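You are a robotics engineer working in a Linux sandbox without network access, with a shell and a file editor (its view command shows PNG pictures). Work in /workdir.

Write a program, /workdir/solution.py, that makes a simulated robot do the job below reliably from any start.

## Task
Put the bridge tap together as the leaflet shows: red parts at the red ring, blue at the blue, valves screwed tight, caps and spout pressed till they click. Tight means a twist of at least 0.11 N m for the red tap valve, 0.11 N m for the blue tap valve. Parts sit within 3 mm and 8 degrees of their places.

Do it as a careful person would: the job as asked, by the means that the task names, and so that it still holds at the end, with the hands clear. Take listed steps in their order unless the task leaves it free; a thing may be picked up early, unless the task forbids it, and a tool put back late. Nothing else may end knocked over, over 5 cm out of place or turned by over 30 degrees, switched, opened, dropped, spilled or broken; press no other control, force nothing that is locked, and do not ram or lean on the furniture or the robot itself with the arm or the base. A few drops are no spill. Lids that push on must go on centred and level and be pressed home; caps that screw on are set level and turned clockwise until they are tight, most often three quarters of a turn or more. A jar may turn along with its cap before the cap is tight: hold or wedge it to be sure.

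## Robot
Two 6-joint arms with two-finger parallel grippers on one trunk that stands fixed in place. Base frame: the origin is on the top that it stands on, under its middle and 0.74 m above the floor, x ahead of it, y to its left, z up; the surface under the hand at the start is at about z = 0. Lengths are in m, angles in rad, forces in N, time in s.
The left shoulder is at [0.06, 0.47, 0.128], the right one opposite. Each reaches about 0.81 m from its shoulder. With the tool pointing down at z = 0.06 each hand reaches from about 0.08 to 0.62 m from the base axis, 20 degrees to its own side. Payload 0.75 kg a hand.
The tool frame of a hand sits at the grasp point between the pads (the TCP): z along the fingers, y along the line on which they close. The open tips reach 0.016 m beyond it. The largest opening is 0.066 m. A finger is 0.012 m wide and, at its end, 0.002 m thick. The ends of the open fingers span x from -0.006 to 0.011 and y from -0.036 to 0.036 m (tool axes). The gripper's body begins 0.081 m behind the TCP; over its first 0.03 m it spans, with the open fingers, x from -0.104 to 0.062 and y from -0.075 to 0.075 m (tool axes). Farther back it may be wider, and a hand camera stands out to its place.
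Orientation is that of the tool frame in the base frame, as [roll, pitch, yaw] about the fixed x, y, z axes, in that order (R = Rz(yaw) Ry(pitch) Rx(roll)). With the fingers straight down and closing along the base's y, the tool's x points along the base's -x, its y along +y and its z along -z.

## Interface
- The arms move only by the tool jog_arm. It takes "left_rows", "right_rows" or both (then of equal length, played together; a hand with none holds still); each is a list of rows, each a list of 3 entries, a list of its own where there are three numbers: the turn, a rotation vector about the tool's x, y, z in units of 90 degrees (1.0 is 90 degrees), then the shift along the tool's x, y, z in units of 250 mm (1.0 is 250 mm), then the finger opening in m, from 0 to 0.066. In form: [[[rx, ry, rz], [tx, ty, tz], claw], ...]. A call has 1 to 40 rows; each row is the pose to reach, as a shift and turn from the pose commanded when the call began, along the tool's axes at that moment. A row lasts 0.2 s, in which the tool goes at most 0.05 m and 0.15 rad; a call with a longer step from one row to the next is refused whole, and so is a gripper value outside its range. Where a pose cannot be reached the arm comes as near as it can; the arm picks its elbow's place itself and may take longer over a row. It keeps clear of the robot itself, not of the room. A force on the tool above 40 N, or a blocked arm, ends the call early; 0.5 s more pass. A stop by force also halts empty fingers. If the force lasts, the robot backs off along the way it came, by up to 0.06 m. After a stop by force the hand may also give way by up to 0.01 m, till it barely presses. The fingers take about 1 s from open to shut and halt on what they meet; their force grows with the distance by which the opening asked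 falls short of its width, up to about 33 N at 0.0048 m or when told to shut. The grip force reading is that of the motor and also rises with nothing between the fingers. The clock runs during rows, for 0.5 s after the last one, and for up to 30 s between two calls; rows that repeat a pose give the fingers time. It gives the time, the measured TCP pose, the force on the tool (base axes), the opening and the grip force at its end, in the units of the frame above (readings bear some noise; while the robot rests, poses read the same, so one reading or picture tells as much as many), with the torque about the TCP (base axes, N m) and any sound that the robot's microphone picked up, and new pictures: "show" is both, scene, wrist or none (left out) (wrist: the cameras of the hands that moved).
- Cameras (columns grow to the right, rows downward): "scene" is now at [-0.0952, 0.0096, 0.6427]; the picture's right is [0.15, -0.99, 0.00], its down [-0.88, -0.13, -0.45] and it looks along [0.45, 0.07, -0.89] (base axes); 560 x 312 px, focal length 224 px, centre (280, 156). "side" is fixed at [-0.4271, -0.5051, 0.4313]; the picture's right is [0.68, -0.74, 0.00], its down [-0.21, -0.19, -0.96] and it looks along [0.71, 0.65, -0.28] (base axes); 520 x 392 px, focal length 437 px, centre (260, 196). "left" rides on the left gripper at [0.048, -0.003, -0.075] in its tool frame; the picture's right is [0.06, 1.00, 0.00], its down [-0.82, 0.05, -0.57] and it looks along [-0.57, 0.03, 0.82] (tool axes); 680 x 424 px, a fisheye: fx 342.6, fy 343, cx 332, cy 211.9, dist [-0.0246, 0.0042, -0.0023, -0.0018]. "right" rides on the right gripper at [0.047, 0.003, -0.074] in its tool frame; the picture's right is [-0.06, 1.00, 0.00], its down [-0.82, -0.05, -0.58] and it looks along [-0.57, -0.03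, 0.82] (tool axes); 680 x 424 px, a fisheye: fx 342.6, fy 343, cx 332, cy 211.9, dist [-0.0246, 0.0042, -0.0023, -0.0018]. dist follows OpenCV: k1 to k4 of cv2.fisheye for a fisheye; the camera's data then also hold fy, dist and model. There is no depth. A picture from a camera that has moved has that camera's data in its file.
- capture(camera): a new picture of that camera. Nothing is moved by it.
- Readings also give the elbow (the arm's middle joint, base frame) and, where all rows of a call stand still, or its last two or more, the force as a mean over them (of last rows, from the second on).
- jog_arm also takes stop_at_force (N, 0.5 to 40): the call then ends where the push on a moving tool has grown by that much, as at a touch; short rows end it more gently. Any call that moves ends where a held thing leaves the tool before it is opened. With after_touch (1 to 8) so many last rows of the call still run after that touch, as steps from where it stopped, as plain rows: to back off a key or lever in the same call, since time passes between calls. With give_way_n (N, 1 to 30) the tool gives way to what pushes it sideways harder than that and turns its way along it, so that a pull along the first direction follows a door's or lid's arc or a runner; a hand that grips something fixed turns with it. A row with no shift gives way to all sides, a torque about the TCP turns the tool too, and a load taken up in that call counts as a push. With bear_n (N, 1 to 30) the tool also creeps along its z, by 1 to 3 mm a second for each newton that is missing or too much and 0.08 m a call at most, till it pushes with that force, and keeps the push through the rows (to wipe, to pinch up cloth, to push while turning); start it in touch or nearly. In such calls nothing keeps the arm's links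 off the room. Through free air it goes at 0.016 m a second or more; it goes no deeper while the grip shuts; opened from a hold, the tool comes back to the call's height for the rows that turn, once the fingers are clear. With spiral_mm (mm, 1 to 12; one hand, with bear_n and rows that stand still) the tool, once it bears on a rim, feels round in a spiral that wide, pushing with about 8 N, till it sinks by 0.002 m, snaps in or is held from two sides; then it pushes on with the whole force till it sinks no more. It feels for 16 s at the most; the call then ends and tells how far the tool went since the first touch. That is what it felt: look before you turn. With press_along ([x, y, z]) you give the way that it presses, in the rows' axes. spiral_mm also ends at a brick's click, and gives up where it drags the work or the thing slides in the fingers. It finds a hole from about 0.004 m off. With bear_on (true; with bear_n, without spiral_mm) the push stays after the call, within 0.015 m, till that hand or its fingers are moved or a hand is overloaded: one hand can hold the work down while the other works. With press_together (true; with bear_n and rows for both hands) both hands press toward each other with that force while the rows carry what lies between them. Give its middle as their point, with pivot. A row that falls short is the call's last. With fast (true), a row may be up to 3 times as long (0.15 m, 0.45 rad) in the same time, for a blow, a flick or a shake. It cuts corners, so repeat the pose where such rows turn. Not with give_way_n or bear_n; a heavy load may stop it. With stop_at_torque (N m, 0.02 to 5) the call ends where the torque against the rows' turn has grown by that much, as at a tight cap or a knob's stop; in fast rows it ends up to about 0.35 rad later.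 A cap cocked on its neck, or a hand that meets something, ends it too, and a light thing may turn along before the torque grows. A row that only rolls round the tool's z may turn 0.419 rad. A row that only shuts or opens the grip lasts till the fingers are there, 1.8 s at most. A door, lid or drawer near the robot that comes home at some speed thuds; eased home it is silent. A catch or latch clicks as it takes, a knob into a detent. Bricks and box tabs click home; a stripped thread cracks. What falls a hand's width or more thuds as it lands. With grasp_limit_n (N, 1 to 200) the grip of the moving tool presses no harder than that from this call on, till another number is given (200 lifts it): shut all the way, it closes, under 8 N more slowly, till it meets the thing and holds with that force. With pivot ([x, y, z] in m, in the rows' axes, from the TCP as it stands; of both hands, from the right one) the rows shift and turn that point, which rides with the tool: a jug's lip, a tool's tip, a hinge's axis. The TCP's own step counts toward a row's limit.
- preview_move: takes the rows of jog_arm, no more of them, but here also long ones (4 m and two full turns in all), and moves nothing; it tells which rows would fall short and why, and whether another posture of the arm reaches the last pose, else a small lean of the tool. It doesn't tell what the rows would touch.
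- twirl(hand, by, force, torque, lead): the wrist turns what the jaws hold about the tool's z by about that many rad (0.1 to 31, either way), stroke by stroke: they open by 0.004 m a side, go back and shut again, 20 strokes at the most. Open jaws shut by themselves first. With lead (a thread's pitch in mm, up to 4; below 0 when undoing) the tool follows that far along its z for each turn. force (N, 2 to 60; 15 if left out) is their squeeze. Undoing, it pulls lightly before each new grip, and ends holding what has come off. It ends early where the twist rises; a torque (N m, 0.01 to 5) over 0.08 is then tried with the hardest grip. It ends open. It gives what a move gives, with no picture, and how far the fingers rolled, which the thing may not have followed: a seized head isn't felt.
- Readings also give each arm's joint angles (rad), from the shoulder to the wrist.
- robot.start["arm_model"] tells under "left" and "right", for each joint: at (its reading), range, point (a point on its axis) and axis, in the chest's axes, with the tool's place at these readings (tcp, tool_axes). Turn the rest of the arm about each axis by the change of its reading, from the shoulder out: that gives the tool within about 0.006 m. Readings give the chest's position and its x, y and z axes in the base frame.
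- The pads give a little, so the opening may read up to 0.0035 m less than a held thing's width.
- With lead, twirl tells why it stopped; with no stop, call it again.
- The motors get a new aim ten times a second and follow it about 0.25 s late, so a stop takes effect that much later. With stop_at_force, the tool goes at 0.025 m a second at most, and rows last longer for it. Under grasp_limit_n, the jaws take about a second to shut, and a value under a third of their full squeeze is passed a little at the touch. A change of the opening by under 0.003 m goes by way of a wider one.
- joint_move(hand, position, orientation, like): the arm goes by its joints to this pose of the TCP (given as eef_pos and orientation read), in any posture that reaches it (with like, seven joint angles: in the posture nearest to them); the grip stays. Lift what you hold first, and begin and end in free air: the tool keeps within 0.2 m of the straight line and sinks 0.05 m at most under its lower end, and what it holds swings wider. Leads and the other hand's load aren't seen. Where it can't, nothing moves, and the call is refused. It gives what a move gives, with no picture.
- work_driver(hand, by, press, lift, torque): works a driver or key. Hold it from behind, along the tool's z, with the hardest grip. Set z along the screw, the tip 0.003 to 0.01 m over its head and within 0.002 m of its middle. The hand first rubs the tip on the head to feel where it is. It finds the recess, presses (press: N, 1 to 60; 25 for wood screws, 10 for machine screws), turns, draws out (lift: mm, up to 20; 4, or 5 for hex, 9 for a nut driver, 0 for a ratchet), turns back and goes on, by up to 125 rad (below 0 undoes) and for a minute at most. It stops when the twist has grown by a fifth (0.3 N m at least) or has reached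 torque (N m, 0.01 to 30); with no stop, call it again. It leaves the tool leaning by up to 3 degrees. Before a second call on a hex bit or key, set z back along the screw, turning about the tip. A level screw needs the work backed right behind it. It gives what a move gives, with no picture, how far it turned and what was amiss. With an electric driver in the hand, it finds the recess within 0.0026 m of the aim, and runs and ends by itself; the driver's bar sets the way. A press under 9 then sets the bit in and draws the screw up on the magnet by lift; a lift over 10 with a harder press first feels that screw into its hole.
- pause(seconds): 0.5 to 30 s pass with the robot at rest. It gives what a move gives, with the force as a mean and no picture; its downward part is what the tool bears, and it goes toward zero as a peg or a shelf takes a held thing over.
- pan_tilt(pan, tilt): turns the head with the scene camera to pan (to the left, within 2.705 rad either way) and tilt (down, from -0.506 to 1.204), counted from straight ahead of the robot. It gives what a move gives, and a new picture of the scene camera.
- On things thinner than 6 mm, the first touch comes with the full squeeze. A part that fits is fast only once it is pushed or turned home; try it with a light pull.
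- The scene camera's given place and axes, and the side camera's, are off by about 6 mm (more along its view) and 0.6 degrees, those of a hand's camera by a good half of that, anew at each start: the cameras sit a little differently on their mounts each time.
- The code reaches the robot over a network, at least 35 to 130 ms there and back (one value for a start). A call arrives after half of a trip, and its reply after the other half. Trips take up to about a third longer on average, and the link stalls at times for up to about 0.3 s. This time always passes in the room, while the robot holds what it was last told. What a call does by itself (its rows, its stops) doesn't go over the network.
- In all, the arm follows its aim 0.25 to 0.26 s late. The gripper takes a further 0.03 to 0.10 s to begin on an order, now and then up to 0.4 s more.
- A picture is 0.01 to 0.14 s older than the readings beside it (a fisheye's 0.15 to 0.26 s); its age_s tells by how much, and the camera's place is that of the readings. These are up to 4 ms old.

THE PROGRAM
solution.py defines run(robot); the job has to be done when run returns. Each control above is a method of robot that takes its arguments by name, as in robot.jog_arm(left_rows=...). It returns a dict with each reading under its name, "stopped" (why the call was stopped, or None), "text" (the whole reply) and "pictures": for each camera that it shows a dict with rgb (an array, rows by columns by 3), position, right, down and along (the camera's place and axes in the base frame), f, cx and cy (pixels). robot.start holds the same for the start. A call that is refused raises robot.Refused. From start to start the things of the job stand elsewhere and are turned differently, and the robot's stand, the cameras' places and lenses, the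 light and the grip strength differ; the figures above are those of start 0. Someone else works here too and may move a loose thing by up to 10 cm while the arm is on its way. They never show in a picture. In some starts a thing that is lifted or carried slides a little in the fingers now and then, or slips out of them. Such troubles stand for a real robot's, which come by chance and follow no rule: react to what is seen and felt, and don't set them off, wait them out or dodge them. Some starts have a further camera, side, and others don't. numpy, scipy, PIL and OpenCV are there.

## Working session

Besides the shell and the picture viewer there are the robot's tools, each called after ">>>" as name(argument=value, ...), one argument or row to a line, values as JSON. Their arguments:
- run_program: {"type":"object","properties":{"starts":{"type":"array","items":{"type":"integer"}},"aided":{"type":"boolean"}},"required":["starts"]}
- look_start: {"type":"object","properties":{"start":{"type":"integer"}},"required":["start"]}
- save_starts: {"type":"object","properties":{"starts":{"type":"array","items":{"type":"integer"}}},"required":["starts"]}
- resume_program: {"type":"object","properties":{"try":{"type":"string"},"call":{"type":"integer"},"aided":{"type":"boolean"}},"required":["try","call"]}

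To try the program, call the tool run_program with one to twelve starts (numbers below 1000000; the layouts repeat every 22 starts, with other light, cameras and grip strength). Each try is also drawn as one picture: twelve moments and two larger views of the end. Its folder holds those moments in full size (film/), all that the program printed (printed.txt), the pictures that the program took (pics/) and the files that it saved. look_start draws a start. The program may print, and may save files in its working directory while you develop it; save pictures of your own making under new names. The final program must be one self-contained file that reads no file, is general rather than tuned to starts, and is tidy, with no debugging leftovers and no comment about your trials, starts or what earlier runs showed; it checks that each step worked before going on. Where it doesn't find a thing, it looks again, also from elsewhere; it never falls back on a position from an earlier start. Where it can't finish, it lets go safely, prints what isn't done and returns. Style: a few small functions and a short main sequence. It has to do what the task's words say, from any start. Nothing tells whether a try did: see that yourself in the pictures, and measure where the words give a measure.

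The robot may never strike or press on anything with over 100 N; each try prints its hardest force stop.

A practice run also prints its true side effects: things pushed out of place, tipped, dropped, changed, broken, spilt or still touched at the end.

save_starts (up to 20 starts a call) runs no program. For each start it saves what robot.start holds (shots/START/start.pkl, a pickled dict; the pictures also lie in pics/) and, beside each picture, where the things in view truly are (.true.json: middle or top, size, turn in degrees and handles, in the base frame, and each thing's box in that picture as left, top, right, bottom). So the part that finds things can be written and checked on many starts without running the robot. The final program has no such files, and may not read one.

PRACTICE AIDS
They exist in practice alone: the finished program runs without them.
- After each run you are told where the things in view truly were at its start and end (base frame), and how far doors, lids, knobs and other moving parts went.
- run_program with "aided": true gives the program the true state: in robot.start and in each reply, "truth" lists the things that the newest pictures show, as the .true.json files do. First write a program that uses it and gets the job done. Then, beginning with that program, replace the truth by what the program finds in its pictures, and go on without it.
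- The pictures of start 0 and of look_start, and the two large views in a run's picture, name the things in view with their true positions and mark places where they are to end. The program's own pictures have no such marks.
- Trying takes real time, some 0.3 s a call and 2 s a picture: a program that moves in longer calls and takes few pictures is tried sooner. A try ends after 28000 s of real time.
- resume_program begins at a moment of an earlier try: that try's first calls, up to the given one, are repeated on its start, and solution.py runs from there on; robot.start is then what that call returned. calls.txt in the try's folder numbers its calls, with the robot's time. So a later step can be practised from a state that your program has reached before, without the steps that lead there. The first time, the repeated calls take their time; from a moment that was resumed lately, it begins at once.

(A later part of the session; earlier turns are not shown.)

```bash
cd /workdir; cat src/60_survey.py; ls dev tools; cat dev/rec2.py dev/x22.py; cat tools/build.sh
```

```text
# ---------------------------------------------------------------- looking the bench over

def get_ready(bench):
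    """Lifts the hands out of the scene camera's view and measures their cameras' mounts."""
    for arm in bench.arms:
        arm.reset()
        arm.follow(arm.paced([arm.goal, arm.goal - 0.15 * np.eye(6)[1], PARKED]))
        arm.find_mount()


def ring_vote(fit):
    """By how many pixels the rings' colours agree with the fitted body's sides."""
    view, vote = fit.views[0], 0
    for (colour, post), other in zip(POSTS.items(), reversed(POSTS)):
        ring = (view.painted(RING, fit.pose @ post) > 0) & (view.free > 0)
        vote += view.tints[colour][ring].sum() - view.tints[other][ring].sum()
    return vote


def measure_body(bench, guess):
    """Both hands look at the body from several sides: that tells its place, its sides and the arms' errors."""
    riders, vote = {part: inverse(bench.body) @ part.pose for part in bench.parts if part.felt}, 0
    bench.guess_body(guess)
    for arm in bench.arms:
        views, sightings = [], 0
        while sightings < 4:
            if len(views) == 8:
                raise Trouble("the tap's body is not found")
            views.append(bench.look_at(arm, apply(bench.body, 0.07 * UP), views[-3:], 0.11 if sightings else 0.16))
            spread = (6, 6, 6, 1.5, 1.5, 2) if sightings else (10, 10, 10, 3, 3, 3)
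            fit = Fit(views[-1:], bench.tap, bench.body, spread, backed(arm.pose, HAND))
            if fit.quality > 0.33:
                bench.learn(arm, fit)
                sightings, vote = sightings + 1, vote + ring_vote(fit)
    if abs(vote) < 100:
        raise Trouble("the rings' colours can't be told")
    bench.state[-1] += np.pi * (vote < 0)
    bench.body_seen = True
    for part, pose in riders.items():
        part.pose = bench.body @ pose


def measure_fixture(bench, shape, guess):
    middle = apply(guess, shape.tubes[0].grid.mean((0, 1)))
    return Fit(bench.look_twice(bench.nearest_arm(middle), middle, 0.2), shape, guess, (10, 10, 5, 0.7, 0.7, 2))


def measure_stand(bench, spout):
    """Measures the spout's stand, and whether the spout is on it."""
    stand = measure_fixture(bench, SPOUT_ON_STAND, spout.pose)
    fit = Fit(stand.views, SPOUT, stand.pose, (1, 1, 1, 0.5, 0.5, 2))
    if fit.quality > 0.27:
        spout.pose, bench.fixtures[STAND] = fit.pose, stand.pose
    else:
        bench.parts.remove(spout)


def spots_left(bench, view):
    """Hides what is known in a view and gives the spots that remain."""
    for shape, pose in [(bench.tap, bench.body)] + [(part.kind.shape, part.pose) for part in bench.parts]:
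        view.hide(view.painted(shape, pose), 7)
    return spots_in(view)


def may_lie(bench, part):
    """Whether a part rests on something and takes no other's place."""
    lowest = part.cloud[:, 2].min()
    borne = lowest < 0.02 or bench.obstacles().query(part.cloud)[0].min() < 0.012
    return borne and lowest > -0.009 and all(length(part.middle - other.middle) > 0.015 for other in bench.parts)


def examine(bench, place):
    """Looks at a place from several sides and notes the part that lies there. Gives other spots that show beside it."""
    views, spots, pair = [], [], []
    while not pair and len(views) < 2 + any(length(spot.place - place) < 0.04 for spot in spots):
        views.append(bench.look_at(bench.nearest_arm(place), place, views))
        views[-1].hide(views[-1].painted(BOARD, bench.fixtures[BOARD]), 5)
        new = spots_left(bench, views[-1])
        pair, spots = same_spot(spots, new, place), spots + new
    if not pair or length((pair[0].place - place)[:2]) > 0.04:
        return pair[:1]
    part = recognise(pair)
    if part and may_lie(bench, part):
        bench.parts.append(part)
    return [spot for spot in spots_left(bench, views[-1]) if part and length(spot.place - place) < 0.08]


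def inspect(bench, spots):
    """Examines each spot within reach that no known part accounts for."""
    tried, spots = [], sorted(spots, key=lambda spot: spot.place[1])
    while spots and len(tried) < 40:
        spot = spots.pop(0)
        place = spot.place
        on_bench = place[0] > (-0.12 if bench.failures else 0) and abs(place[1] - 0.03) < 0.63
        in_reach = on_bench and length(place - bench.nearest_arm(place).shoulder) < 0.72
        if in_reach and not any(map(spot.shows, bench.parts)) and all(length(place - other) > 0.015 for other in tried):
            tried.append(place)
            with contextlib.suppress(Trouble):
                spots = examine(bench, place) + spots


def survey(bench):
    """Finds what is new or has moved: roughly by the scene camera, then closely by the hands' cameras."""
    bench.park()
    picture = bench.robot.pan_tilt(pan=0, tilt=1.0)["pictures"]["scene"]
    view = View(picture, camera_pose(picture))
    feet = view.places(view.grid[::3, ::3][bulky(view)[::3, ::3]], 0)
    bench.walls = (feet[abs(feet[:, 0] - 0.55) < 0.15, None] + lattice((0, 0, 0), (0, 0, 0.27), 0.012)).reshape(-1, 3)
    body = find_fixture(view, bench.tap, 0, bench.body if bench.body_seen else None)
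    board = find_fixture(view, BOARD, 0, bench.fixtures.get(BOARD))
    stand = find_fixture(view, SPOUT_ON_STAND, 0.014, bench.fixtures.get(STAND))
    bench.fixtures = {BOARD: board, STAND: stand, **bench.fixtures}
    spout = Part(SPOUTS, "grey", bench.fixtures[STAND] if stand is None else stand)
    if all(part.kind is not SPOUTS for part in [*bench.parts, *bench.mounted.values()]):
        bench.parts.append(spout)
    if body is not None:
        measure_body(bench, body)
    if spout in bench.parts:
        measure_stand(bench, spout)
    if board is not None:
        bench.fixtures[BOARD] = measure_fixture(bench, BOARD, board).pose
    inspect(bench, spots_left(bench, view))


def look_around(bench):
    """Searches with the hands' cameras where the scene camera may not see."""
    spots = []
    for place in [origin(bench.body), *lattice((0.15, -0.25, 0), (0.45, 0.4, 0), 0.3)]:
        for view in bench.look_twice(bench.nearest_arm(place), place, 0.22):
            spots += [spot for spot in spots_left(bench, view) if length(spot.place - place) < 0.25]
    inspect(bench, spots)


def is_in(pose, seat, kind):
    """Whether a part at that pose has found the way to its seat."""
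    miss = origin(pose - seat)
    return length(miss[:2]) < 0.007 and miss[2] < 0.7 * kind.entry and lean(pose) < 10 * DEG


def find(bench, kind, colour, place):
    """The parts that may go to a place: the one that is on it, else the loose ones. Searches if none is known."""
    for search in (None, survey, look_around):
        if search:
            search(bench)
        if parts := [part for part in bench.parts if part.kind is kind and part.colour in (colour, "grey")]:
            return [part for part in parts if length(origin(part.pose - bench.body @ place)[:2]) < 0.015] or parts
    # It may have been taken for a similar part, or be on its place already.
    bench.parts = [part for part in bench.parts if part.kind.coloured != kind.coloured or part.kind is SPOUTS]
    bench.parts.append(Part(kind, colour, bench.body @ place @ kind.seats[0]))
    raise Trouble(f"no loose {kind.name} is in sight")
dev:
aid.py
base.py
e1.py
e10.py
e2.py
e3.py
e4.py
e5.py
e6.py
e7.py
e8.py
e9.py
mech.py
rec.py
rec2.py
res.py
x21.py
x22.py
x24.py
x25.py
x26.py
x27.py
x30.py
x31.py

tools:
a1.py
a10.py
a2.py
a3.py
a4.py
a5.py
a6.py
a7.py
a8.py
a9.py
ak.py
b1.py
b2.py
b3.py
build.sh
c1.py
c2.py
c3.py
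c4.py
c5.py
c6.py
cam.py
d1.py
d2.py
d3.py
ed.py
f1.py
f2.py
f3.py
f4.py
f5.py
f6.py
f7.py
f8.py
fit.py
fits.py
g1.py
g2.py
g3.py
h1.py
h10.py
h11.py
h2.py
h3.py
h4.py
h5.py
h6.py
h7.py
h8.py
h9.py
j.py
j2.py
j3.py
j4.py
k1.py
k2.py
k3.py
k4.py
k5.py
kin.py
lay.py
lib.py
m1.py
mont.py
o.sh
p1.py
p2.py
p3.py
p4.py
peck.py
pics.py
plans.py
q1.py
r1.py
r2.py
r3.py
r4.py
rp.py
s1.py
s10.py
s2.py
s3.py
s4.py
s5.py
s6.py
s7.py
s8.py
s9.py
sm.py
sp.py
t1.py
track.py
truth.py


# ======================= dev harness
import pickle, builtins, time, traceback, sys
np.set_printoptions(precision=1, suppress=True, linewidth=200)
NPIC={}; LOG=[]; FITS=[]; OUT=open('out.txt','w'); KEEP={}; VIEWS={}; CUR={}
def note(*a): builtins.print(*a,file=OUT,flush=True)
def print(*a):
    builtins.print('#%d'%len(LOG),*a); note('PRINT',*a)
    if sys.exc_info()[0] not in (None,Trouble): note(traceback.format_exc())
def pstr(p): return '%s lean %.1f@%.0f yaw %.1f'%(origin(p)*1e3,lean(p)/DEG,bearing(p[:,2])/DEG,bearing(p[:,0])/DEG)
def dstr(d): return '%s %s'%(d[:3]*1e3,np.degrees(d[3:]))
SKIP=('stops so far','time_s','left_','right_','chest','head pan','left joints','right joints')
class Rec:
    def __init__(s, robot):
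        s.r=robot; s.start=robot.start; s.Refused=robot.Refused
        LOG.append(('start',{},robot.start))
    def __getattr__(s,name):
        f=getattr(s.r,name)
        def g(**k):
            if len(LOG)>MAXCALLS: raise KeyboardInterrupt('too many calls')
            out=f(**k)
            for c,p in out.get('pictures',{}).items(): NPIC[c]=NPIC.get(c,0)+1; p['id']='%s%d'%(c[0].upper(),NPIC[c]); p['call']=len(LOG)
            LOG.append((name,k,{**out,'pictures':{c:{a:b for a,b in p.items() if a!='rgb'} for c,p in out.get('pictures',{}).items()}}))
            h=k.get('hand') or ('left' if 'left_rows' in k else 'right' if 'right_rows' in k else None)
            extra=[l for l in out['text'].split('\n') if not l.startswith(SKIP)] if h else ''
            opts={a:b for a,b in k.items() if not a.endswith('rows') and a not in('position','orientation','like','hand')}
            if h:
                A=CUR['bench'].arms[h=='right']; A.reply=out
                note('  #%d t%.0f'%(len(LOG)-1,out['time_s']),name[:5]*(name!='jog_arm'),h[0],len(k.get(h+'_rows',())),opts or '',origin(A.pose)*1e3,'lag',A.lag*1e3,'F',np.array(out[h+'_force']),'Tz',out[h+'_ft_torque'][2],'w%.1f'%(out[h+'_grip_width']*1e3),extra or '')
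            else: note('  #%d'%(len(LOG)-1),name,*[p['id'] for p in out.get('pictures',{}).values()],'heard' in out['text'] and out['text'][out['text'].index('heard'):][:30] or '')
            return out
        return g
_vinit=View.__init__
def vinit(self,picture,pose):
    _vinit(self,picture,pose); VIEWS[picture.get('id')]=({a:b for a,b in picture.items() if a!='rgb'},pose)
View.__init__=vinit
SHAPES={globals()[n]:n for n in 'BODY BOARD VALVE SHROUD HEAD CAP SPOUT SPOUT_ON_STAND'.split()}
TN=dict(VALVE='tap valve',SHROUD='shroud',HEAD='head',CAP='index',SPOUT='spout',BODY='body')
def truth_near(name,p,call):
    T=[t for t in LOG[call][2].get('truth') or [] if TN.get(name,'?') in t['name']]
    if not T: return ''
    t=min(T,key=lambda t:length(p-t['centre'])); return 'TRUE d%s yaw %s tilt %s z %s'%((p-t['centre'])*1e3,t['yaw'],t['tilt'],t['foot_top_z'][0])
def true_body(call):
    for _,_,o in LOG[call::-1]:
        for t in o.get('truth') or []:
            if 'body' in t['name']: return on_table(*t['centre'][:2],t['yaw']*DEG)
    return np.eye(4)
_finit=Fit.__init__
def finit(self,views,shape,*a,**k):
    _finit(self,views,shape,*a,**k); fr=sys._getframe(1)
    while fr.f_code.co_name.startswith(('<','best_fit')): fr=fr.f_back
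    who=fr.f_code.co_name; name=SHAPES.get(shape,'tap'); ids=[v.lens['id'] for v in views]
    FITS.append(dict(ids=ids,label=who+' '+name,q=self.quality,pix=[self.contour(v)[0].astype(np.float32) for v in views],pose=self.pose,cams=[v.pose for v in views],guess=self.guess,pivot=self.pivot,spread=self.spread))
    if who not in('recognise','find_fixture'):
        note('   fit',who,name,*ids,'q%.2f'%self.quality,pstr(self.pose),'chg',dstr(self.change[:6]*self.spread),truth_near(name,apply((true_body(views[-1].lens['call']) if who in('watch','measure') else np.eye(4))@self.pose,shape.middle),views[-1].lens['call']) if name in TN else '')
Fit.__init__=finit
_likeness=likeness
def likeness(fit,spots):
    e=_likeness(fit,spots); FITS[-1]['e']=e; return e
_recognise=recognise
def recognise(spots):
    height=spots[0].height; views=[s.view for s in spots]; n=len(FITS); p=_recognise(spots); F=sorted([f for f in FITS[n:] if 'e' in f],key=lambda f:-f['e']); last=FITS[-1]; del FITS[n:]; FITS.append(last if 'e' not in last else F[0])
    KEEP.setdefault('rec',[]).append(dict(ids=[v.lens['id'] for v in views],free=[np.packbits(v.free>0) for v in views],spots=[(s.colour,s.pixels.astype(np.int16)) for s in spots],height=height))
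    note('   RECOG',*[v.lens['id'] for v in views],spots[0].colour,'h%.0f'%(height*1e3),p and (p.kind.name+' '+pstr(p.pose)+' q%.2f '%FITS[-1]['q']+truth_near(SHAPES[p.kind.shape],p.middle,views[-1].lens['call'])),*['|%s %d q%.2f e%d'%(f['label'][10:],lean(f['pose'])/DEG,f['q'],f['e']) for f in F[:4]])
    return p
def traced(name,show):
    f=globals()[name]
    def g(*a,**k):
        note('==',name,show(*a) if show else ''); return f(*a,**k)
    globals()[name]=g
for n in 'survey look_around examine set_down thread_on sight sight_spout screw_tight measure watch adjust recover'.split(): traced(n,None)
def pk(p): return (p.kind.name,p.colour,p.pose,p.fast,p.felt)
def snap(b): return dict(state=b.state.copy(),doubt=b.doubt.copy(),mounted=[(c,pk(p)) for (k,c),p in b.mounted.items()],parts=[pk(p) for p in b.parts],board=b.fixtures.get(BOARD),stand=b.fixtures.get(STAND),walls=b.walls[b.walls[:,2]==0],mount=[a.mount for a in b.arms])
traced('install',lambda b,k,c,p:KEEP.setdefault('check',{}).update({len(LOG)-1:snap(b)}) or '%s %s @%d'%(c,k.name,len(LOG)-1))
traced('take_hold',lambda b,a,p,g:'%s %s %s grasp z%.0f az%.0f tilt%.0f'%(a.name,p.kind.name,pstr(p.pose),g[2,3]*1e3,bearing(g[:,1])/DEG-90,p.kind.tilts[np.abs(p.kind.grasps-g).sum((1,2)).argmin()]/DEG))
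_plan=plan
def plan(*a):
    t=time.process_time(); w=_plan(*a); note('   PLAN cost %.1f'%w[0],w[2].name,w[4] is not None and pstr(w[4]),'cpu %.0f'%(time.process_time()-t)); return w
_route=Bench.route
def route(self,arm,joints):
    path=_route(self,arm,joints); poses=arm.forward(polyline(path,.03)); ne=np.min([length(difference(poses,end)*np.repeat([1,.1],3)) for end in poses[[0,-1]]],0)
    g=self.obstacles().query(apply(poses,arm.cloud),distance_upper_bound=.035)[0].min(1)
    if g.min()<.008: note('   ROUTE gap %.1f at %d/%d, ends %.1f %.1f'%(g.min()*1e3,g.argmin(),len(g),g[0]*1e3,g[-1]*1e3))
    return path
Bench.route=route
_binit=Bench.__init__
def binit(self,robot): _binit(self,robot); CUR['bench']=self
Bench.__init__=binit
import warnings
warnings.showwarning=lambda m,*a,**k:note('WARN',m,[f.name for f in traceback.extract_stack()][-9:])
MAXCALLS=1300
main=run
def run(robot):
    r=Rec(robot); t=time.process_time()
    try: main(r)
    except BaseException: note(traceback.format_exc()); builtins.print(traceback.format_exc()[-300:])
    finally:
        note('cpu',time.process_time()-t); B=CUR['bench']; KEEP['state']=B.state; KEEP['mount']=[a.mount for a in B.arms]
        pickle.dump(dict(log=LOG,fits=FITS,views=VIEWS,keep=KEEP),open('log.pkl','wb'))
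MAXCALLS=900
#!/bin/bash
cd /workdir; cat src/*.py "$@" > solution.py; python3 -m py_compile solution.py
```

```bash
cd /workdir; ls runs/049_start175/pics | tail -150 | tr '\n' ' '; echo; awk '{printf "%s:%s%s ", $1, int($2), substr($4,1,1)}' runs/049_start175/calls.txt | cut -c 2500-; cat tools/mont.py tools/pics.py | head -60
```

```text
266_right.json 266_right.png 276_right.json 276_right.png 278_right.json 278_right.png 282_left.json 282_left.png 287_left.json 287_left.png 289_left.json 289_left.png 309_left.json 309_left.png 311_left.json 311_left.png 313_left.json 313_left.png 318_left.json 318_left.png 320_left.json 320_left.png 340_left.json 340_left.png 342_left.json 342_left.png 345_left.json 345_left.png 354_scene.json 354_scene.png 356_left.json 356_left.png 358_left.json 358_left.png 360_left.json 360_left.png 366_left.json 366_left.png 368_left.json 368_left.png 378_left.json 378_left.png 388_left.json 388_left.png 399_left.json 399_left.png 417_left.json 417_left.png 419_left.json 419_left.png 422_left.json 422_left.png 427_left.json 427_left.png 439_left.json 439_left.png 441_left.json 441_left.png 445_right.json 445_right.png 450_right.json 450_right.png 456_scene.json 456_scene.png 458_left.json 458_left.png 460_left.json 460_left.png 462_scene.json 462_scene.png 464_left.json 464_left.png 466_left.json 466_left.png 468_left.json 468_left.png 470_left.json 470_left.png 474_right.json 474_right.png 479_right.json 479_right.png 481_right.json 481_right.png 495_right.json 495_right.png 504_right.json 504_right.png 514_right.json 514_right.png 523_right.json 523_right.png 532_right.json 532_right.png 545_right.json 545_right.png 555_right.json 555_right.png 564_right.json 564_right.png 577_right.json 577_right.png 587_right.json 587_right.png 598_right.json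 598_right.png 607_right.json 607_right.png 616_right.json 616_right.png 631_right.json 631_right.png 634_right.json 634_right.png 636_scene.json 636_scene.png 638_right.json 638_right.png 642_scene.json 642_scene.png 644_right.json 644_right.png 646_right.json 646_right.png 648_right.json 648_right.png 655_scene.json 655_scene.png 657_right.json 657_right.png 659_right.json 659_right.png 661_right.json 661_right.png 668_scene.json 668_scene.png 670_right.json 670_right.png 672_right.json 672_right.png 674_right.json 674_right.png 681_scene.json 681_scene.png 683_right.json 683_right.png 685_right.json 685_right.png 687_right.json 687_right.png 
6j 295:728j 296:731j 297:731c 298:735j 299:735c 300:743j 301:743c 302:745j 303:746j 304:748j 305:750j 306:752j 307:754j 308:755j 309:757j 310:758p 311:775j 312:775c 313:781j 314:781c 315:793j 316:793c 317:794j 318:796j 319:797j 320:800j 321:800c 322:806j 323:806c 324:808j 325:810j 326:811j 327:813j 328:814j 329:816j 330:817j 331:819j 332:821j 333:821c 334:823j 335:825j 336:826j 337:827j 338:829j 339:830j 340:832j 341:834j 342:836j 343:836c 344:838j 345:839j 346:840j 347:842j 348:843j 349:845j 350:847j 351:848j 352:850j 353:850c 354:853j 355:854j 356:855j 357:857j 358:858j 359:860j 360:861j 361:862j 362:864j 363:865j 364:867j 365:868j 366:870j 367:872j 368:873j 369:876j 370:880j 371:880c 372:885j 373:885c 374:893j 375:893c 376:894j 377:896j 378:897j 379:900j 380:900c 381:904j 382:906j 383:907j 384:909j 385:910j 386:911j 387:913j 388:914j 389:916j 390:919j 391:921j 392:921c 393:926j 394:926c 395:938j 396:944j 397:944c 398:945j 399:947j 400:948j 401:951j 402:951c 403:954j 404:955j 405:957j 406:958j 407:963j 408:964p 409:978j 410:978c 411:984j 412:984c 413:999j 414:1000p 415:1014j 416:1015c 417:1023j 418:1023c 419:1037j 420:1037c 421:1043j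 422:1043c 423:1053j 424:1059j 425:1059c 426:1061j 427:1063j 428:1064j 429:1067j 430:1067c 431:1071j 432:1071c 433:1074j 434:1075j 435:1077j 436:1078j 437:1080j 438:1081j 439:1083j 440:1084j 441:1086j 442:1087j 443:1089j 444:1091j 445:1092j 446:1093c 447:1095j 448:1096j 449:1098j 450:1099j 451:1100j 452:1102j 453:1104j 454:1105j 455:1105c 456:1108j 457:1109j 458:1111j 459:1112j 460:1113j 461:1115j 462:1117j 463:1118j 464:1119c 465:1121j 466:1122j 467:1124j 468:1125j 469:1126j 470:1128j 471:1130j 472:1131j 473:1131c 474:1134j 475:1135j 476:1136j 477:1138j 478:1140j 479:1141j 480:1142j 481:1144j 482:1144c 483:1147j 484:1148j 485:1149j 486:1151j 487:1152j 488:1154j 489:1155j 490:1157j 491:1158j 492:1160j 493:1162j 494:1164j 495:1164c 496:1166j 497:1167j 498:1169j 499:1170j 500:1172j 501:1173j 502:1175j 503:1177j 504:1177c 505:1179j 506:1181j 507:1182j 508:1184j 509:1185j 510:1187j 511:1188j 512:1190j 513:1190c 514:1193j 515:1194j 516:1195j 517:1197j 518:1198j 519:1200j 520:1201j 521:1202j 522:1204j 523:1205j 524:1207j 525:1209j 526:1209c 527:1211j 528:1212j 529:1214j 530:1215j 531:1217j 532:1218j 533:1220j 534:1221j 535:1223j 536:1223c 537:1225j 538:1227j 539:1228j 540:1230j 541:1231j 542:1233j 543:1234j 544:1236j 545:1237j 546:1237c 547:1240j 548:1241j 549:1242j 550:1244j 551:1246j 552:1247j 553:1249j 554:1250j 555:1250c 556:1253j 557:1254j 558:1255j 559:1257j 560:1258j 561:1260j 562:1261j 563:1263j 564:1263c 565:1266j 566:1267j 567:1268j 568:1270j 569:1272j 570:1273j 571:1275j 572:1280j 573:1282j 574:1283j 575:1284j 576:1286j 577:1288j 578:1292j 579:1292c 580:1298j 581:1298c 582:1304j 583:1305p 584:1320j 585:1320c 586:1321j 587:1323j 588:1330j 589:1331p 590:1342j 591:1342c 592:1348j 593:1349c 594:1365j 595:1365c 596:1367j 597:1368j 598:1370j 599:1372j 600:1373j 601:1380j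 602:1381p 603:1392j 604:1392c 605:1397j 606:1397c 607:1410j 608:1411c 609:1412j 610:1413j 611:1416j 612:1418j 613:1418j 614:1425j 615:1426p 616:1439j 617:1439c 618:1445j 619:1445c 620:1461j 621:1461c 622:1462j 623:1464j 624:1466j 625:1468j 626:1469j 627:1476j 628:1477p 629:1493j 630:1493c 631:1499j 632:1499c 633:1514j 634:1514c 635:1515j 636:1517j 637:1519j 638:1519j 639:1524j 
import sys,cv2,numpy as np
def mont(ims,cols,out='/workdir/v/a.png',labels=None,scale=1):
    ims=[cv2.imread(i) if isinstance(i,str) else i.copy() for i in ims]
    if scale!=1: ims=[cv2.resize(i,None,fx=scale,fy=scale,interpolation=cv2.INTER_CUBIC if scale>1 else cv2.INTER_AREA) for i in ims]
    h=max(i.shape[0] for i in ims); w=max(i.shape[1] for i in ims)
    rows=-(-len(ims)//cols); M=np.zeros((rows*h,cols*w,3),np.uint8)
    for k,i in enumerate(ims):
        i=np.ascontiguousarray(i)
        if labels: cv2.putText(i,str(labels[k]),(3,13),0,0.45,(0,255,255),1,cv2.LINE_AA)
        M[k//cols*h:k//cols*h+i.shape[0],k%cols*w:k%cols*w+i.shape[1]]=i
    cv2.imwrite(out,M)
if __name__=='__main__':
    mont(sys.argv[3:],int(sys.argv[1]),scale=float(sys.argv[2]),labels=[a.split('/')[-1] for a in sys.argv[3:]])
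from lib import *
r=sys.argv[1]; sc=float(sys.argv[2]); ids=sys.argv[3:]
mont([img(r,i) for i in ids],min(len(ids),int(1540/(680*sc))),labels=ids,scale=sc)
```

```bash
cd /workdir/runs/049_start175/pics; python3 ../../../tools/mont.py 4 0.56 345_left.png 354_scene.png 360_left.png 366_left.png 422_left.png 427_left.png 439_left.png 445_right.png 450_right.png 456_scene.png 458_left.png 462_scene.png 464_left.png 468_left.png 474_right.png 479_right.png; cp /workdir/v/a.png /workdir/v/b.png;  python3 ../../../tools/mont.py 4 0.56 481_right.png 495_right.png 504_right.png 514_right.png 545_right.png 577_right.png 607_right.png 616_right.png 631_right.png 634_right.png 636_scene.png 638_right.png 642_scene.png 644_right.png 648_right.png 661_right.png
```

```text
(no output)
```

View /workdir/v/b.png

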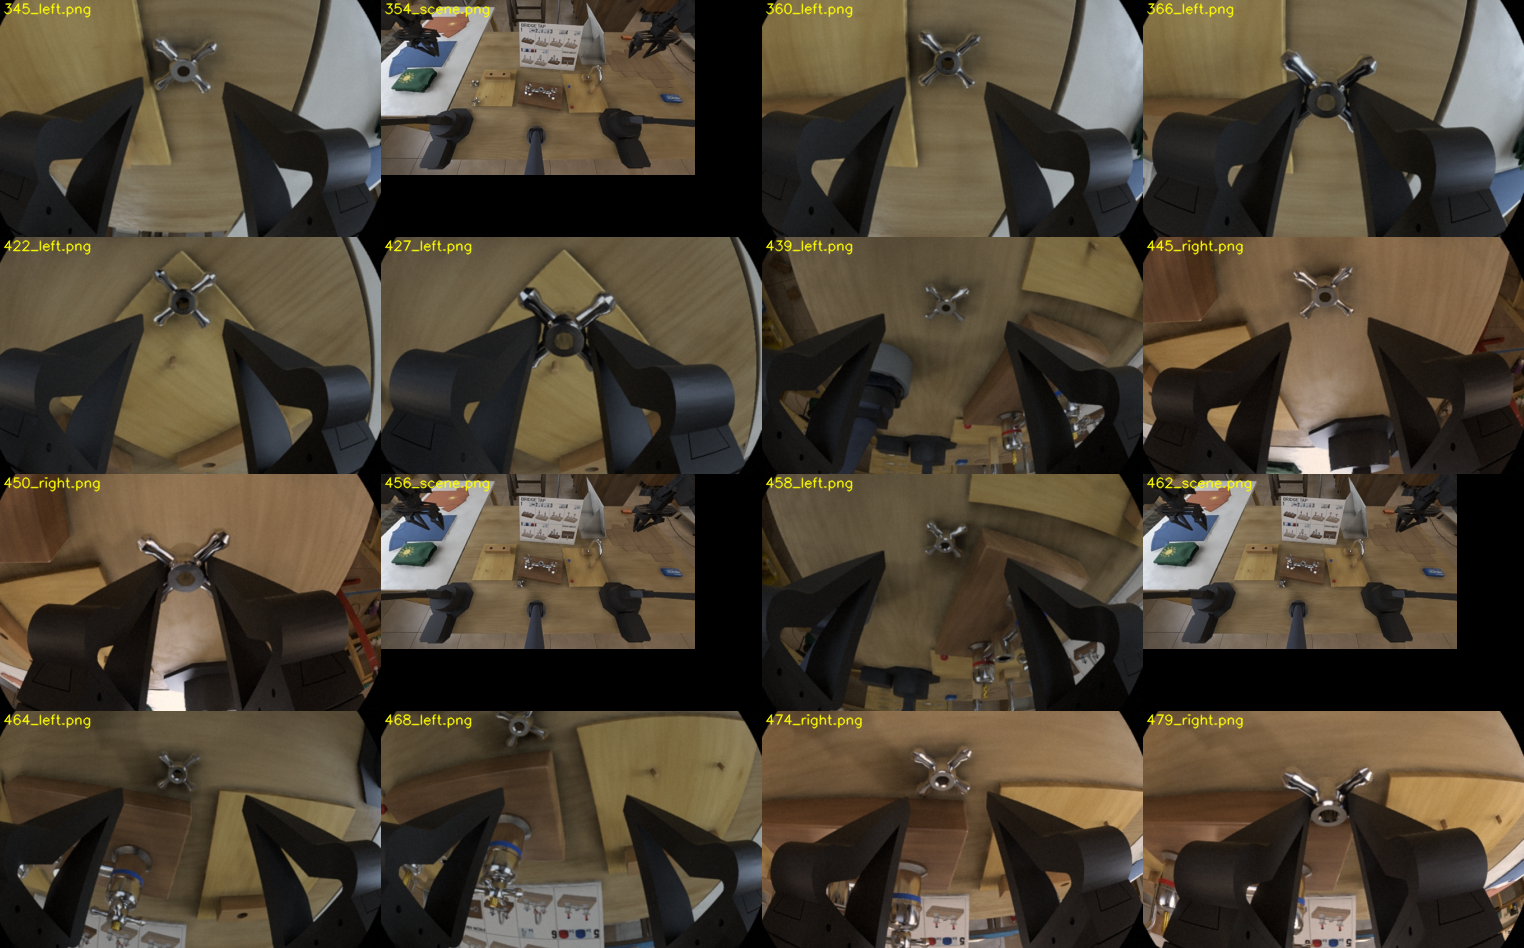

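View /workdir/v/a.png

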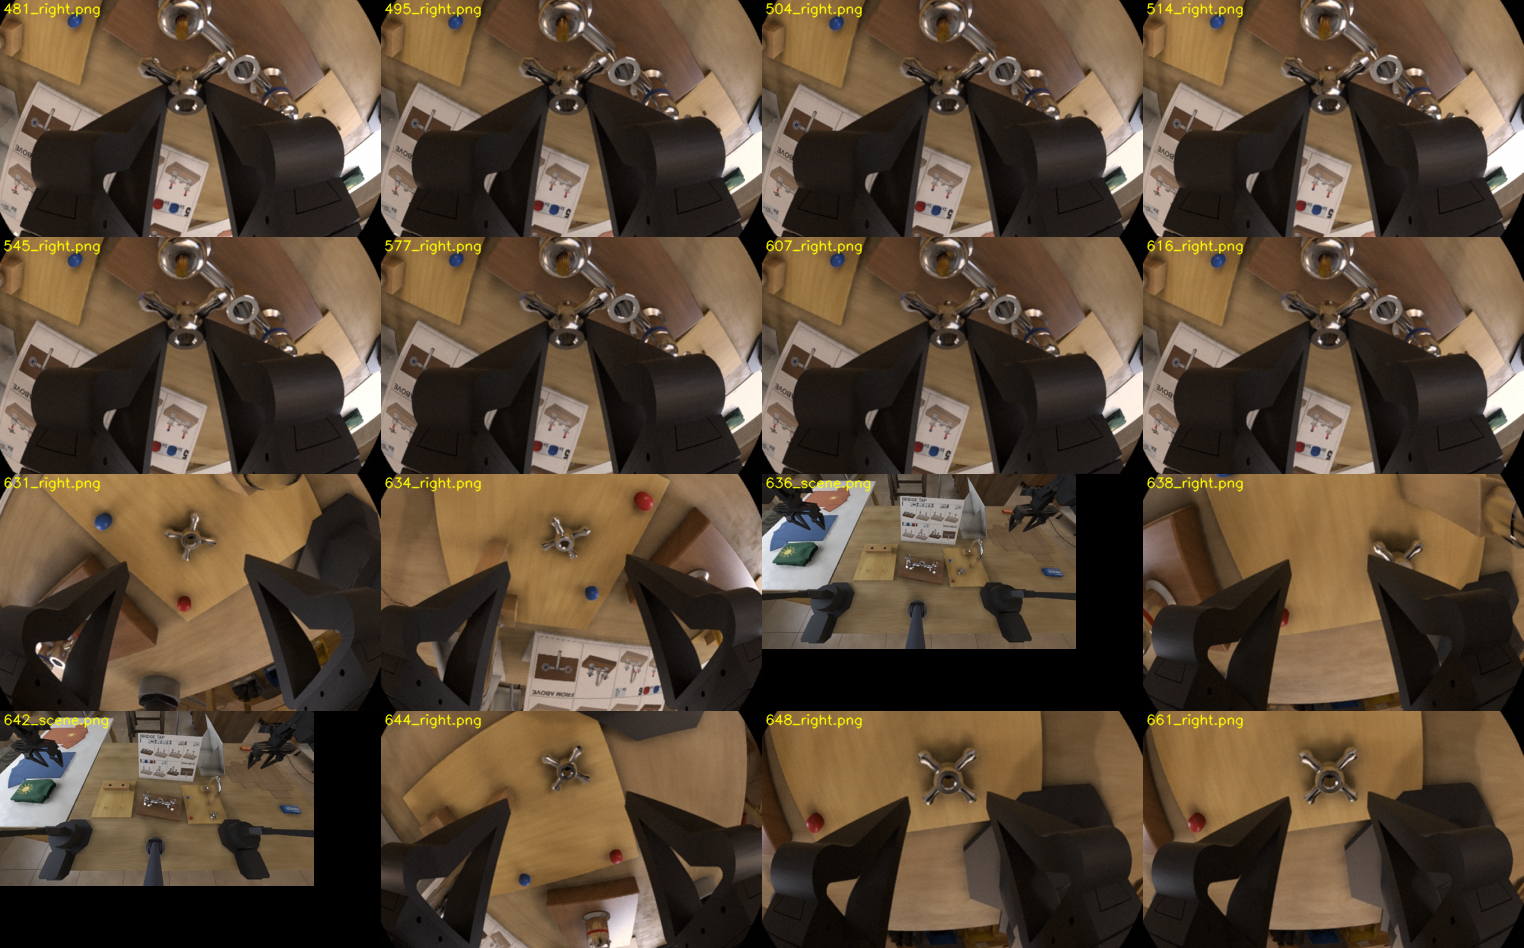

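```bash
cd /workdir; cat src/22_models.py; sed -n '/^class Fit/,$p' src/30_view.py; cat dev/res.py; cat tools/lib.py; cat runs/049_start175/pics/481_right.json
```

```text
# The body's frame has its x toward the blue post; the spout is to point along its -y.
POSTS = {"blue": frame([0.075, 0, 0.0862]), "red": frame([-0.075, 0, 0.0862])}
SOCKET = frame([0, 0, 0.0942])
BODY = Shape([lathe([(27.3, -43), (27.3, -40.7), (20, -36)], post, 0.6) for post in POSTS.values()]
             + [lathe([(19, -36), (19, -10)], post, 0) for post in POSTS.values()]
             + [lathe([(20.1, -10), (20.1, 0), (10.3, 0), (10.3, -1)], post) for post in POSTS.values()]
             + [lathe([(16, -2), (16, 0), (9.35, 0), (9.35, -1)], SOCKET), lathe([(16, -40), (16, -2)], SOCKET, 0),
                lathe([(10, -60), (10, 60)], frame([0, 0, 0.063], [0, np.pi / 2, 0]), 0)],
             [((-135, -80, 0), (135, 80, 38.8))])
RING = Shape([lathe([(20, -20), (20, -8)])])
BOARD = Shape([lathe([(11, 41), (10.5, 41), (10.5, 40)], frame([x, 0.085, 0])) for x in (-0.045, 0.045)]
              + [lathe([(3, 9), (3, 24), (0, 24)], frame([x, -0.085, 0])) for x in (-0.05, 0.05)],
              [((-125, -150, 9), (125, 150, 9)), ((-90, 60, 9), (90, 110, 41))])
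VALVE = Shape([lathe([(0, 0), (6.3, 0), (8.1, 2), (8.2, 12)]), lathe([(8.2, 12), (8.2, 19), (9.6, 20), (9.6, 28)]),
               lathe([(9.6, 28), (12, 28), (12, 40), (11, 40)], weight=0),
               lathe([(11, 40), (10.4, 40), (10.4, 48), (9.6, 50), (7.8, 51), (3.8, 51)]),
               lathe([(3.9, 51), (3.9, 80), (3.5, 81.3), (2.7, 82), (0, 82)])])
SHROUD = Shape([lathe([(13.7, 1), (13.7, 0), (19, 0), (18.5, 17), (16.5, 22), (12, 25), (8, 26)]),
                lathe([(8, 26), (4.7, 26), (4.7, 25)], weight=5), lathe([(4.7, 26), (0, 26)]),
                lathe([(0, 0), (13.7, 0)])])
HEAD = Shape([lathe([(4.4, 1), (4.4, 0), (10, 0), (11.2, 3), (10.5, 16), (8.8, 20), (4.4, 20), (4.4, 19)]),
              lathe([(0, 0), (4.4, 0)]), lathe([(4.4, 20), (0, 20)])]
             + [lathe([(3.2, 11), (3, 18), (4.9, 25), (4.6, 27), (3, 29), (0, 29)],
                      about("z", turn) @ frame([0, 0, 0.013], [0, np.pi / 2, 0])) for turn in circle(4) + np.pi / 4])
CAP = Shape([lathe([(4.2, 1), (4.2, 0), (9.4, 0), (9.4, 10.3), (8.2, 13), (4.9, 14.7), (0, 15.2)]),
             lathe([(0, 0), (4.2, 0)])])
ARCH = frame([0, -0.055, 0.112]) @ about("x", np.linspace(0, np.pi, 40)) @ frame([0, 0.055, 0])
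SPOUT = Shape([lathe([(0, 0), (7, 0), (8.5, 1.5), (8.5, 25), (14, 25), (14, 37), (9, 42)], weight=2),
               lathe([(9, 42), (9, 112)]), Tube(ARCH, np.full(len(ARCH), 0.009)),
               lathe([(9, 0), (9, 7), (10.5, 7), (10.5, 26), (0, 26)], ARCH[-1])])
STAND = Shape([lathe([(10, 25), (9.5, 25), (9.5, 24)])],
              [((-165, -245, -5), (85, 55, -5)), ((-20, -20, -5), (20, 20, 25)), ((-12, -122, -5), (12, -98, 86))])
SPOUT_ON_STAND = Shape(SPOUT.tubes, STAND.boxes)

FINGER_EDGES = MM * np.array([[(14.3, 15.3, -15.7), (7.3, 1.2, 18.1)], [(7.3, 0.1, 16.0), (-1.3, 0.1, 15.9)],
                              [(-2.0, 0.1, 15.7), (-24.1, 6.2, -45.1)], [(6.8, 3.8, -26.1), (8.5, 7.0, -40.9)],
                              [(9.7, 6.6, -43.6), (15.5, 7.1, -49.6)], [(15.5, 7.9, -55.8), (3.5, 7.6, -55.9)]])
FINGER_COVER = MM * polyline([(-2, 0, 17), (7, 0, 19), (15, 15, -15), (19, 25, -28), (22, 45, -36), (22, 150, -36),
                              (-100, 150, -90), (-42, 10, -90), (-24, 6, -45), (-2, 0, 17)], 8)


class Fingers:
    """The edges of the open fingers, in the tool's frame."""

    def __init__(self, opening):
        self.opening = opening

    def outline(self, eye):
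        counts = (14, 6, 20, 5, 5, 6)
        points = np.concatenate([np.linspace(*edge, 2 * n + 1)[1::2] for edge, n in zip(FINGER_EDGES, counts)])
        course = np.repeat(unit(FINGER_EDGES[:, 1] - FINGER_EDGES[:, 0]), counts, axis=0)
        return [np.concatenate([half, half * (1, -1, 1)]) for half in (points + (0, self.opening / 2, 0), course)]


HAND_BOXES = [((-15, -75, -98), (15, 75, -72)), ((20, -10, -88), (62, 10, -72)), ((-112, -22, -135), (-65, 22, -92)),
              ((-65, -12, -128), (-20, 12, -85)), ((-35, -30, -230), (20, 30, -110))]


def hand_cloud(opening):
    """Points all over a hand, in the tool's frame."""
    back = np.r_[0:24:4, 24:90:9]
    profiles = (-2, -14, -26, -20), (7, 15, 26, 20), (2, 15, 27, 35)
    low, high, thick = (np.interp(back, (0, 32, 66, 88), profile) for profile in profiles)
    corners = itertools.product((low, (low + high) / 2, high), (back / 10, thick))
    finger = MM * np.concatenate([np.c_[x, y, 16 - back] for x, y in corners]) + (0, opening / 2, 0)
    return np.concatenate([finger, finger * (1, -1, 1)] + [MM * lattice(*box, 24) for box in HAND_BOXES])


class Kind:
    """A kind of part: how it may lie, how it is held and how it goes on. Measures are given in mm and degrees.

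    It is held across the z axis of the pose hold, where it has that width, with the fingertips reaching past by bite
    and the hand leaning, camera up, by recline at most. Its foot goes to the height seat; higher by entry it meets
    what it goes on, and higher by lift it is well clear.
    """

    def __init__(self, name, shape, tips, width, hold, seat, entry, lift,
                 turns=24, bite=4, recline=30, coloured=False, clicks=False):
        self.name, self.shape, self.coloured, self.clicks = name, shape, coloured, clicks
        self.width, self.opening, self.entry, self.lift = MM * np.array([width, width + 18, entry, lift])
        self.tips = DEG * np.array(tips)
        self.seats = level(seat) @ about("z", circle(turns) + np.pi / 4 * (turns == 4))
        grasps = pointing((0, 0, 0), circle(turns), np.arange(-recline, 151, 10) * DEG)
        slant = np.sin(lean(grasps))
        depths = MM * (16 - bite - 4 * slant ** 4)
        self.grasps = hold @ backed(raised(grasps, 0.0018 * slant), depths) @ frame([-0.0025, 0, 0])
        self.tilts = np.pi - lean(self.grasps)


def level(height):
    return frame(MM * height * UP)


BALANCE = ARCH[16]  # right over the spout's centre of mass: held anywhere else, its weight turns it between the pads
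VALVES = Kind("valve", VALVE, tips=(0, 90), width=22.5, hold=level(37), seat=-22, entry=22, lift=42, coloured=True)
SHROUDS = Kind("shroud", SHROUD, tips=(0, 25, 90, 180), width=38, hold=level(12), seat=0, entry=30, lift=68)
HEADS = Kind("cross head", HEAD, tips=(0, 28, 180), width=25, hold=level(10), seat=26, entry=28, lift=42, turns=4)
CAPS = Kind("cap", CAP, tips=(0, 90, 137, 180), width=19, hold=level(8.5), seat=46, entry=9, lift=23,
            recline=50, coloured=True, clicks=True)
SPOUTS = Kind("spout", SPOUT, tips=(0, -90, 90), width=16, hold=BALANCE, seat=-25, entry=25, lift=50,
              bite=12, clicks=True)
KINDS = (VALVES, SHROUDS, HEADS, CAPS, SPOUTS)


@dataclasses.dataclass(eq=False)
class Part:
    kind: Kind
    colour: str
    pose: np.ndarray
    fast: bool = False  # screwed tight or clicked home
    felt: bool = False  # the fingers have had it where it is

    @property
    def middle(self):
        return apply(self.pose, self.kind.shape.middle)

    @property
    def cloud(self):
        return apply(self.pose, self.kind.shape.cloud)
class Fit:
    """The pose near a guess at which a shape's contours lie on the edges of some views.

    spread is the guess's uncertainty in mm and degrees, along the guess's axes or the pivot's. change holds how far the
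    pose is off the guess in units of that, and then how far two views' pictures are shifted against each other.
    quality is the share of the visible contour that has found an edge.
    """

    def __init__(self, views, shape, guess, spread, pivot=None):
        self.views, self.shape, self.guess, self.pivot = views, shape, guess, pivot
        self.spread = np.multiply(spread, np.repeat([MM, DEG], 3))
        self.change = np.zeros(8)
        self.search()
        for reach in (4, 3, 2, 2):
            self.refine(reach)

    @property
    def pose(self):
        return nudged(self.guess, self.change[:6] * self.spread, self.pivot)

    def contour(self, view):
        """The contour's pixels, its directions, and the pixels' motion for each unit of change."""
        pose = self.pose
        points, course = self.shape.outline(origin(inverse(pose) @ view.pose))
        pixels = view.pixels(apply(pose, points))
        courses = unit(view.pixels(apply(pose, points + 1e-4 * course)) - pixels)
        near = nudged(self.guess, (self.change[:6] + 0.01 * np.eye(6)) * self.spread, self.pivot)
        side = (view is self.views[0]) - (view is self.views[-1])
        play = view.play * side * np.eye(2)[:, None] * np.ones(pixels.shape)
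        motion = np.float32(np.r_[100 * (view.pixels(apply(near, points)) - pixels), play])
        return np.float32(pixels + np.tensordot(self.change[6:], play, 1)), courses, motion

    def search(self, count=1000):
        """Evolves a crowd of poses on ever sharper edges."""
        random = np.random.default_rng(0)
        crowd = random.normal(size=(2 * count, 8))
        pixels, _, motion = self.contour(self.views[0])
        coarsest = np.clip(np.round(min(length(pixels.std(0)), length(motion).max()) / 5), 2, 8)
        for blur in np.minimum((8, 8, 4, 4, 4, 2, 2, 2, 1, 1), coarsest):
            score = 0
            for view in self.views:
                pixels, courses, motion = self.contour(view)
                moved = pixels + np.tensordot(np.float32(crowd - self.change), motion, 1)
                score += view.agreement(moved, courses, blur)
            best = crowd[np.argsort(-score * np.exp(-0.01 * (crowd ** 2).sum(1)))[:count // 20]]
            self.change = best[0]
            a, b, c = random.choice(best, (3, count))
            young = a + (b - c) * random.uniform(0, 0.75, (count, 1)) + random.normal(0, 0.01 * blur, (count, 8))
            crowd = np.concatenate([best, young])

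    def matches(self, view, reach):
        pixels, courses, motion = self.contour(view)
        normals = courses[:, ::-1] * (1, -1)
        return dot(motion, normals).T, sample(view.free, pixels), *view.nearest_edges(pixels, normals, reach)

    def refine(self, reach):
        effect, free, gaps, clear = map(np.concatenate, zip(*(self.matches(view, reach) for view in self.views)))
        step = np.zeros(8)
        for _ in range(8):
            weights = clear / (1 + (3 * (gaps - effect @ step) / reach) ** 2)
            certainty = effect.T @ (effect * weights[:, None]) / 4 + np.eye(8)
            step = np.linalg.solve(certainty, effect.T @ (weights * gaps) / 4 - self.change)
        self.change = self.change + step
        self.doubt = np.linalg.inv(certainty)[:6, :6] * np.outer(self.spread, self.spread)
        self.quality = weights.sum() / max(free.sum(), 0.2 * len(free))


def best_fit(views, shape, guess, spread, pivot=None, others=()):
    """A fit near the guess, or one farther off if that is clearly better. After a poor one the others are tried too."""
    near = Fit(views, shape, guess, spread, pivot)
    strained = length(near.change) > 3.5
    guesses = [guess, *others] if strained or near.quality < 0.42 else [guess]
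    wide = np.multiply(spread, 3)
    far = max((Fit(views, shape, guess, wide, pivot) for guess in guesses), key=lambda fit: fit.quality)
    return far if far.quality > near.quality * (1 if strained else 1.18) else near


def restore(robot,run,call):
    import glob
    L=pickle.load(open(glob.glob('/workdir/runs/'+run)[0]+'/log.pkl','rb')); now=robot.start; robot.start=L['log'][0][2]
    b=Bench(robot); robot.start=now; K={k.name:k for k in KINDS}; un=lambda p:Part(K[p[0]],*p[1:])
    if 'check' in L['keep']: S=L['keep']['check'][call]
    else:
        F={f['label']:f['pose'] for f in L['fits'][::-1]}
        S=dict(state=L['keep']['state'],doubt=b.doubt/10+1e-6*np.eye(21),mount=L['keep']['mount'],board=F['measure_fixture BOARD'],stand=F['measure_fixture SPOUT_ON_STAND'],walls=lattice((.53,-.25,0),(.53,.25,0),.012),
               parts=[('spout','grey',F['measure_stand SPOUT'],False)],mounted=[(c,(k.name,c,raised(p@k.seats[0],-.006*(k is VALVES)),True)) for k,c,p in STEPS[:8]])
    b.state[:]=S['state']; b.doubt=S['doubt']; b.body_seen=True; b.fixtures={BOARD:S['board'],STAND:S['stand']}; b.parts=list(map(un,S['parts']))
    b.walls=(S['walls'][:,None]+lattice((0,0,0),(0,0,.27),.012)).reshape(-1,3); b.mounted={(K[p[0]],c):un(p) for c,p in S['mounted']}; b.mount(None)
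    for p in b.mounted.values(): p.felt=True
    for a,m in zip(b.arms,S['mount']):
        a.mount=m; a.reply=now; a.goal=a.joints; a.aim=a.read_pose
        if length(a.goal-PARKED)<.1: a.goal=PARKED
    return b
def main(robot):
    def gap(F):
        log=pickle.load(open('/workdir/runs/'+F[0]+'/log.pkl','rb'))['log']; o=[o for _,_,o in log[:F[1]+1] if 'left_eef_pos' in o][-1]
        return sum(length(np.subtract(o[k],robot.start[k])) for k in('left_eef_pos','right_eef_pos'))
    bench=restore(robot,*min(FROM,key=gap))
    for step in STEPS[len(bench.mounted):UPTO]: persist(bench,install,*step)
    bench.park()
UPTO=None
import glob,pickle,sys,os,json
sys.path.insert(0,'/workdir/tools')
exec(compile(''.join(open(f).read() for f in sorted(glob.glob('/workdir/src/*.py'))),'/workdir/solution.py','exec'))
from mont import mont
np.set_printoptions(precision=2,suppress=True,linewidth=190)
def rdir(r): return sorted(glob.glob(f'/workdir/runs/{r}*' if '_' in str(r) else f'/workdir/runs/*_start{r}'))[-1] if not str(r).startswith(('runs','/')) else r
_L={}
def load(r):
    if r not in _L: _L[r]=pickle.load(open(rdir(r)+'/log.pkl','rb'))
    return _L[r]
def img(r,i):
    F=sorted(glob.glob(f'{rdir(r)}/pics/*_'+dict(L='left',R='right',S='scene')[i[0]]+'.png'),key=lambda f:int(f.split('/')[-1].split('_')[0]))
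    return cv2.imread(F[int(i[1:])-1+(dict(L='left',R='right',S='scene')[i[0]] in load(r)['log'][0][2].get('pictures',{}))])
def getview(r,i):
    lens,pose=load(r)['views'][i]; return View({**lens,'rgb':img(r,i)[...,::-1]},pose)
def overlay(im,pix,size=300,pad=15,col=(0,255,0),dots=True):
    if size is None: k=1; lo=np.zeros(2); out=im.copy()
    else:
        p=np.clip(pix,0,im.shape[1::-1]); c=(p.min(0)+p.max(0))/2; h=(p.max(0)-p.min(0)).max()/2+pad; k=size/(2*h); lo=c-h
        out=cv2.warpAffine(im,np.array([[k,0,-lo[0]*k],[0,k,-lo[1]*k]]),(size,size),flags=cv2.INTER_CUBIC)
    if dots:
        for u in (pix-lo)*k: cv2.circle(out,tuple(np.round(u).astype(int)),1,col,-1)
    return out
def pstr(p): return '%s r%s'%((origin(p)*1e3).round(1),np.degrees(Rotation.from_matrix(p[:3,:3]).as_rotvec()).round(1))
def dstr(d): return '%s %s'%((d[:3]*1e3).round(1),np.degrees(d[3:]).round(1))
def bgr(v): return np.ascontiguousarray(v.lens['rgb'][...,::-1])
def rays(v,pix):
    u=(np.asarray(pix,float)-v.centre)/v.focus; r=length(u); a=np.arctan(r)
    if 'dist' in v.lens:
        for _ in range(8): a=r/v.widening(a)
    return np.concatenate([unit(u)*np.sin(a)[...,None],np.cos(a)[...,None]],-1)@v.pose[:3,:3].T
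def flat(v,c,xr,zr,k=10,up=UP,gamma=.7,grid=True):
    c=np.array(c,float); side=unit(np.cross(c-origin(v.pose),up))
    X,Z=np.meshgrid(np.arange(xr[0]*k,xr[1]*k)/k,np.arange(zr[1]*k,zr[0]*k,-1)/k)
    im=sample(bgr(v),v.pixels(c+MM*(X[...,None]*side+Z[...,None]*up)),cv2.INTER_CUBIC); im=(255*(im/255.)**gamma).astype(np.uint8); g=im.copy()
    if not grid: return im
    for x in range(-300,300,5): cv2.line(g,(int((x-xr[0])*k),0),(int((x-xr[0])*k),9999),(0,255,0) if x%10==0 else (200,200,200),1)
    for z in range(-300,300,5):
        cv2.line(g,(0,int((zr[1]-z)*k)),(9999,int((zr[1]-z)*k)),(0,255,0) if z%10==0 else (200,200,200),1)
    im=cv2.addWeighted(im,.75,g,.25,0)
    for z in range(-300,300,10): cv2.putText(im,str(z),(0,int((zr[1]-z)*k)),0,.4,(0,255,255),1)
    return im
{"position": [0.2053, -0.1172, 0.2402], "right": [-0.5211, 0.8513, -0.0614], "down": [0.5822, 0.4071, 0.7038], "along": [0.624, 0.331, -0.7078], "f": 342.6, "cx": 332.0, "cy": 211.9, "fy": 343.0, "dist": [-0.0246, 0.0042, -0.0023, -0.0018], "model": "fisheye", "age_s": 0.221}
```

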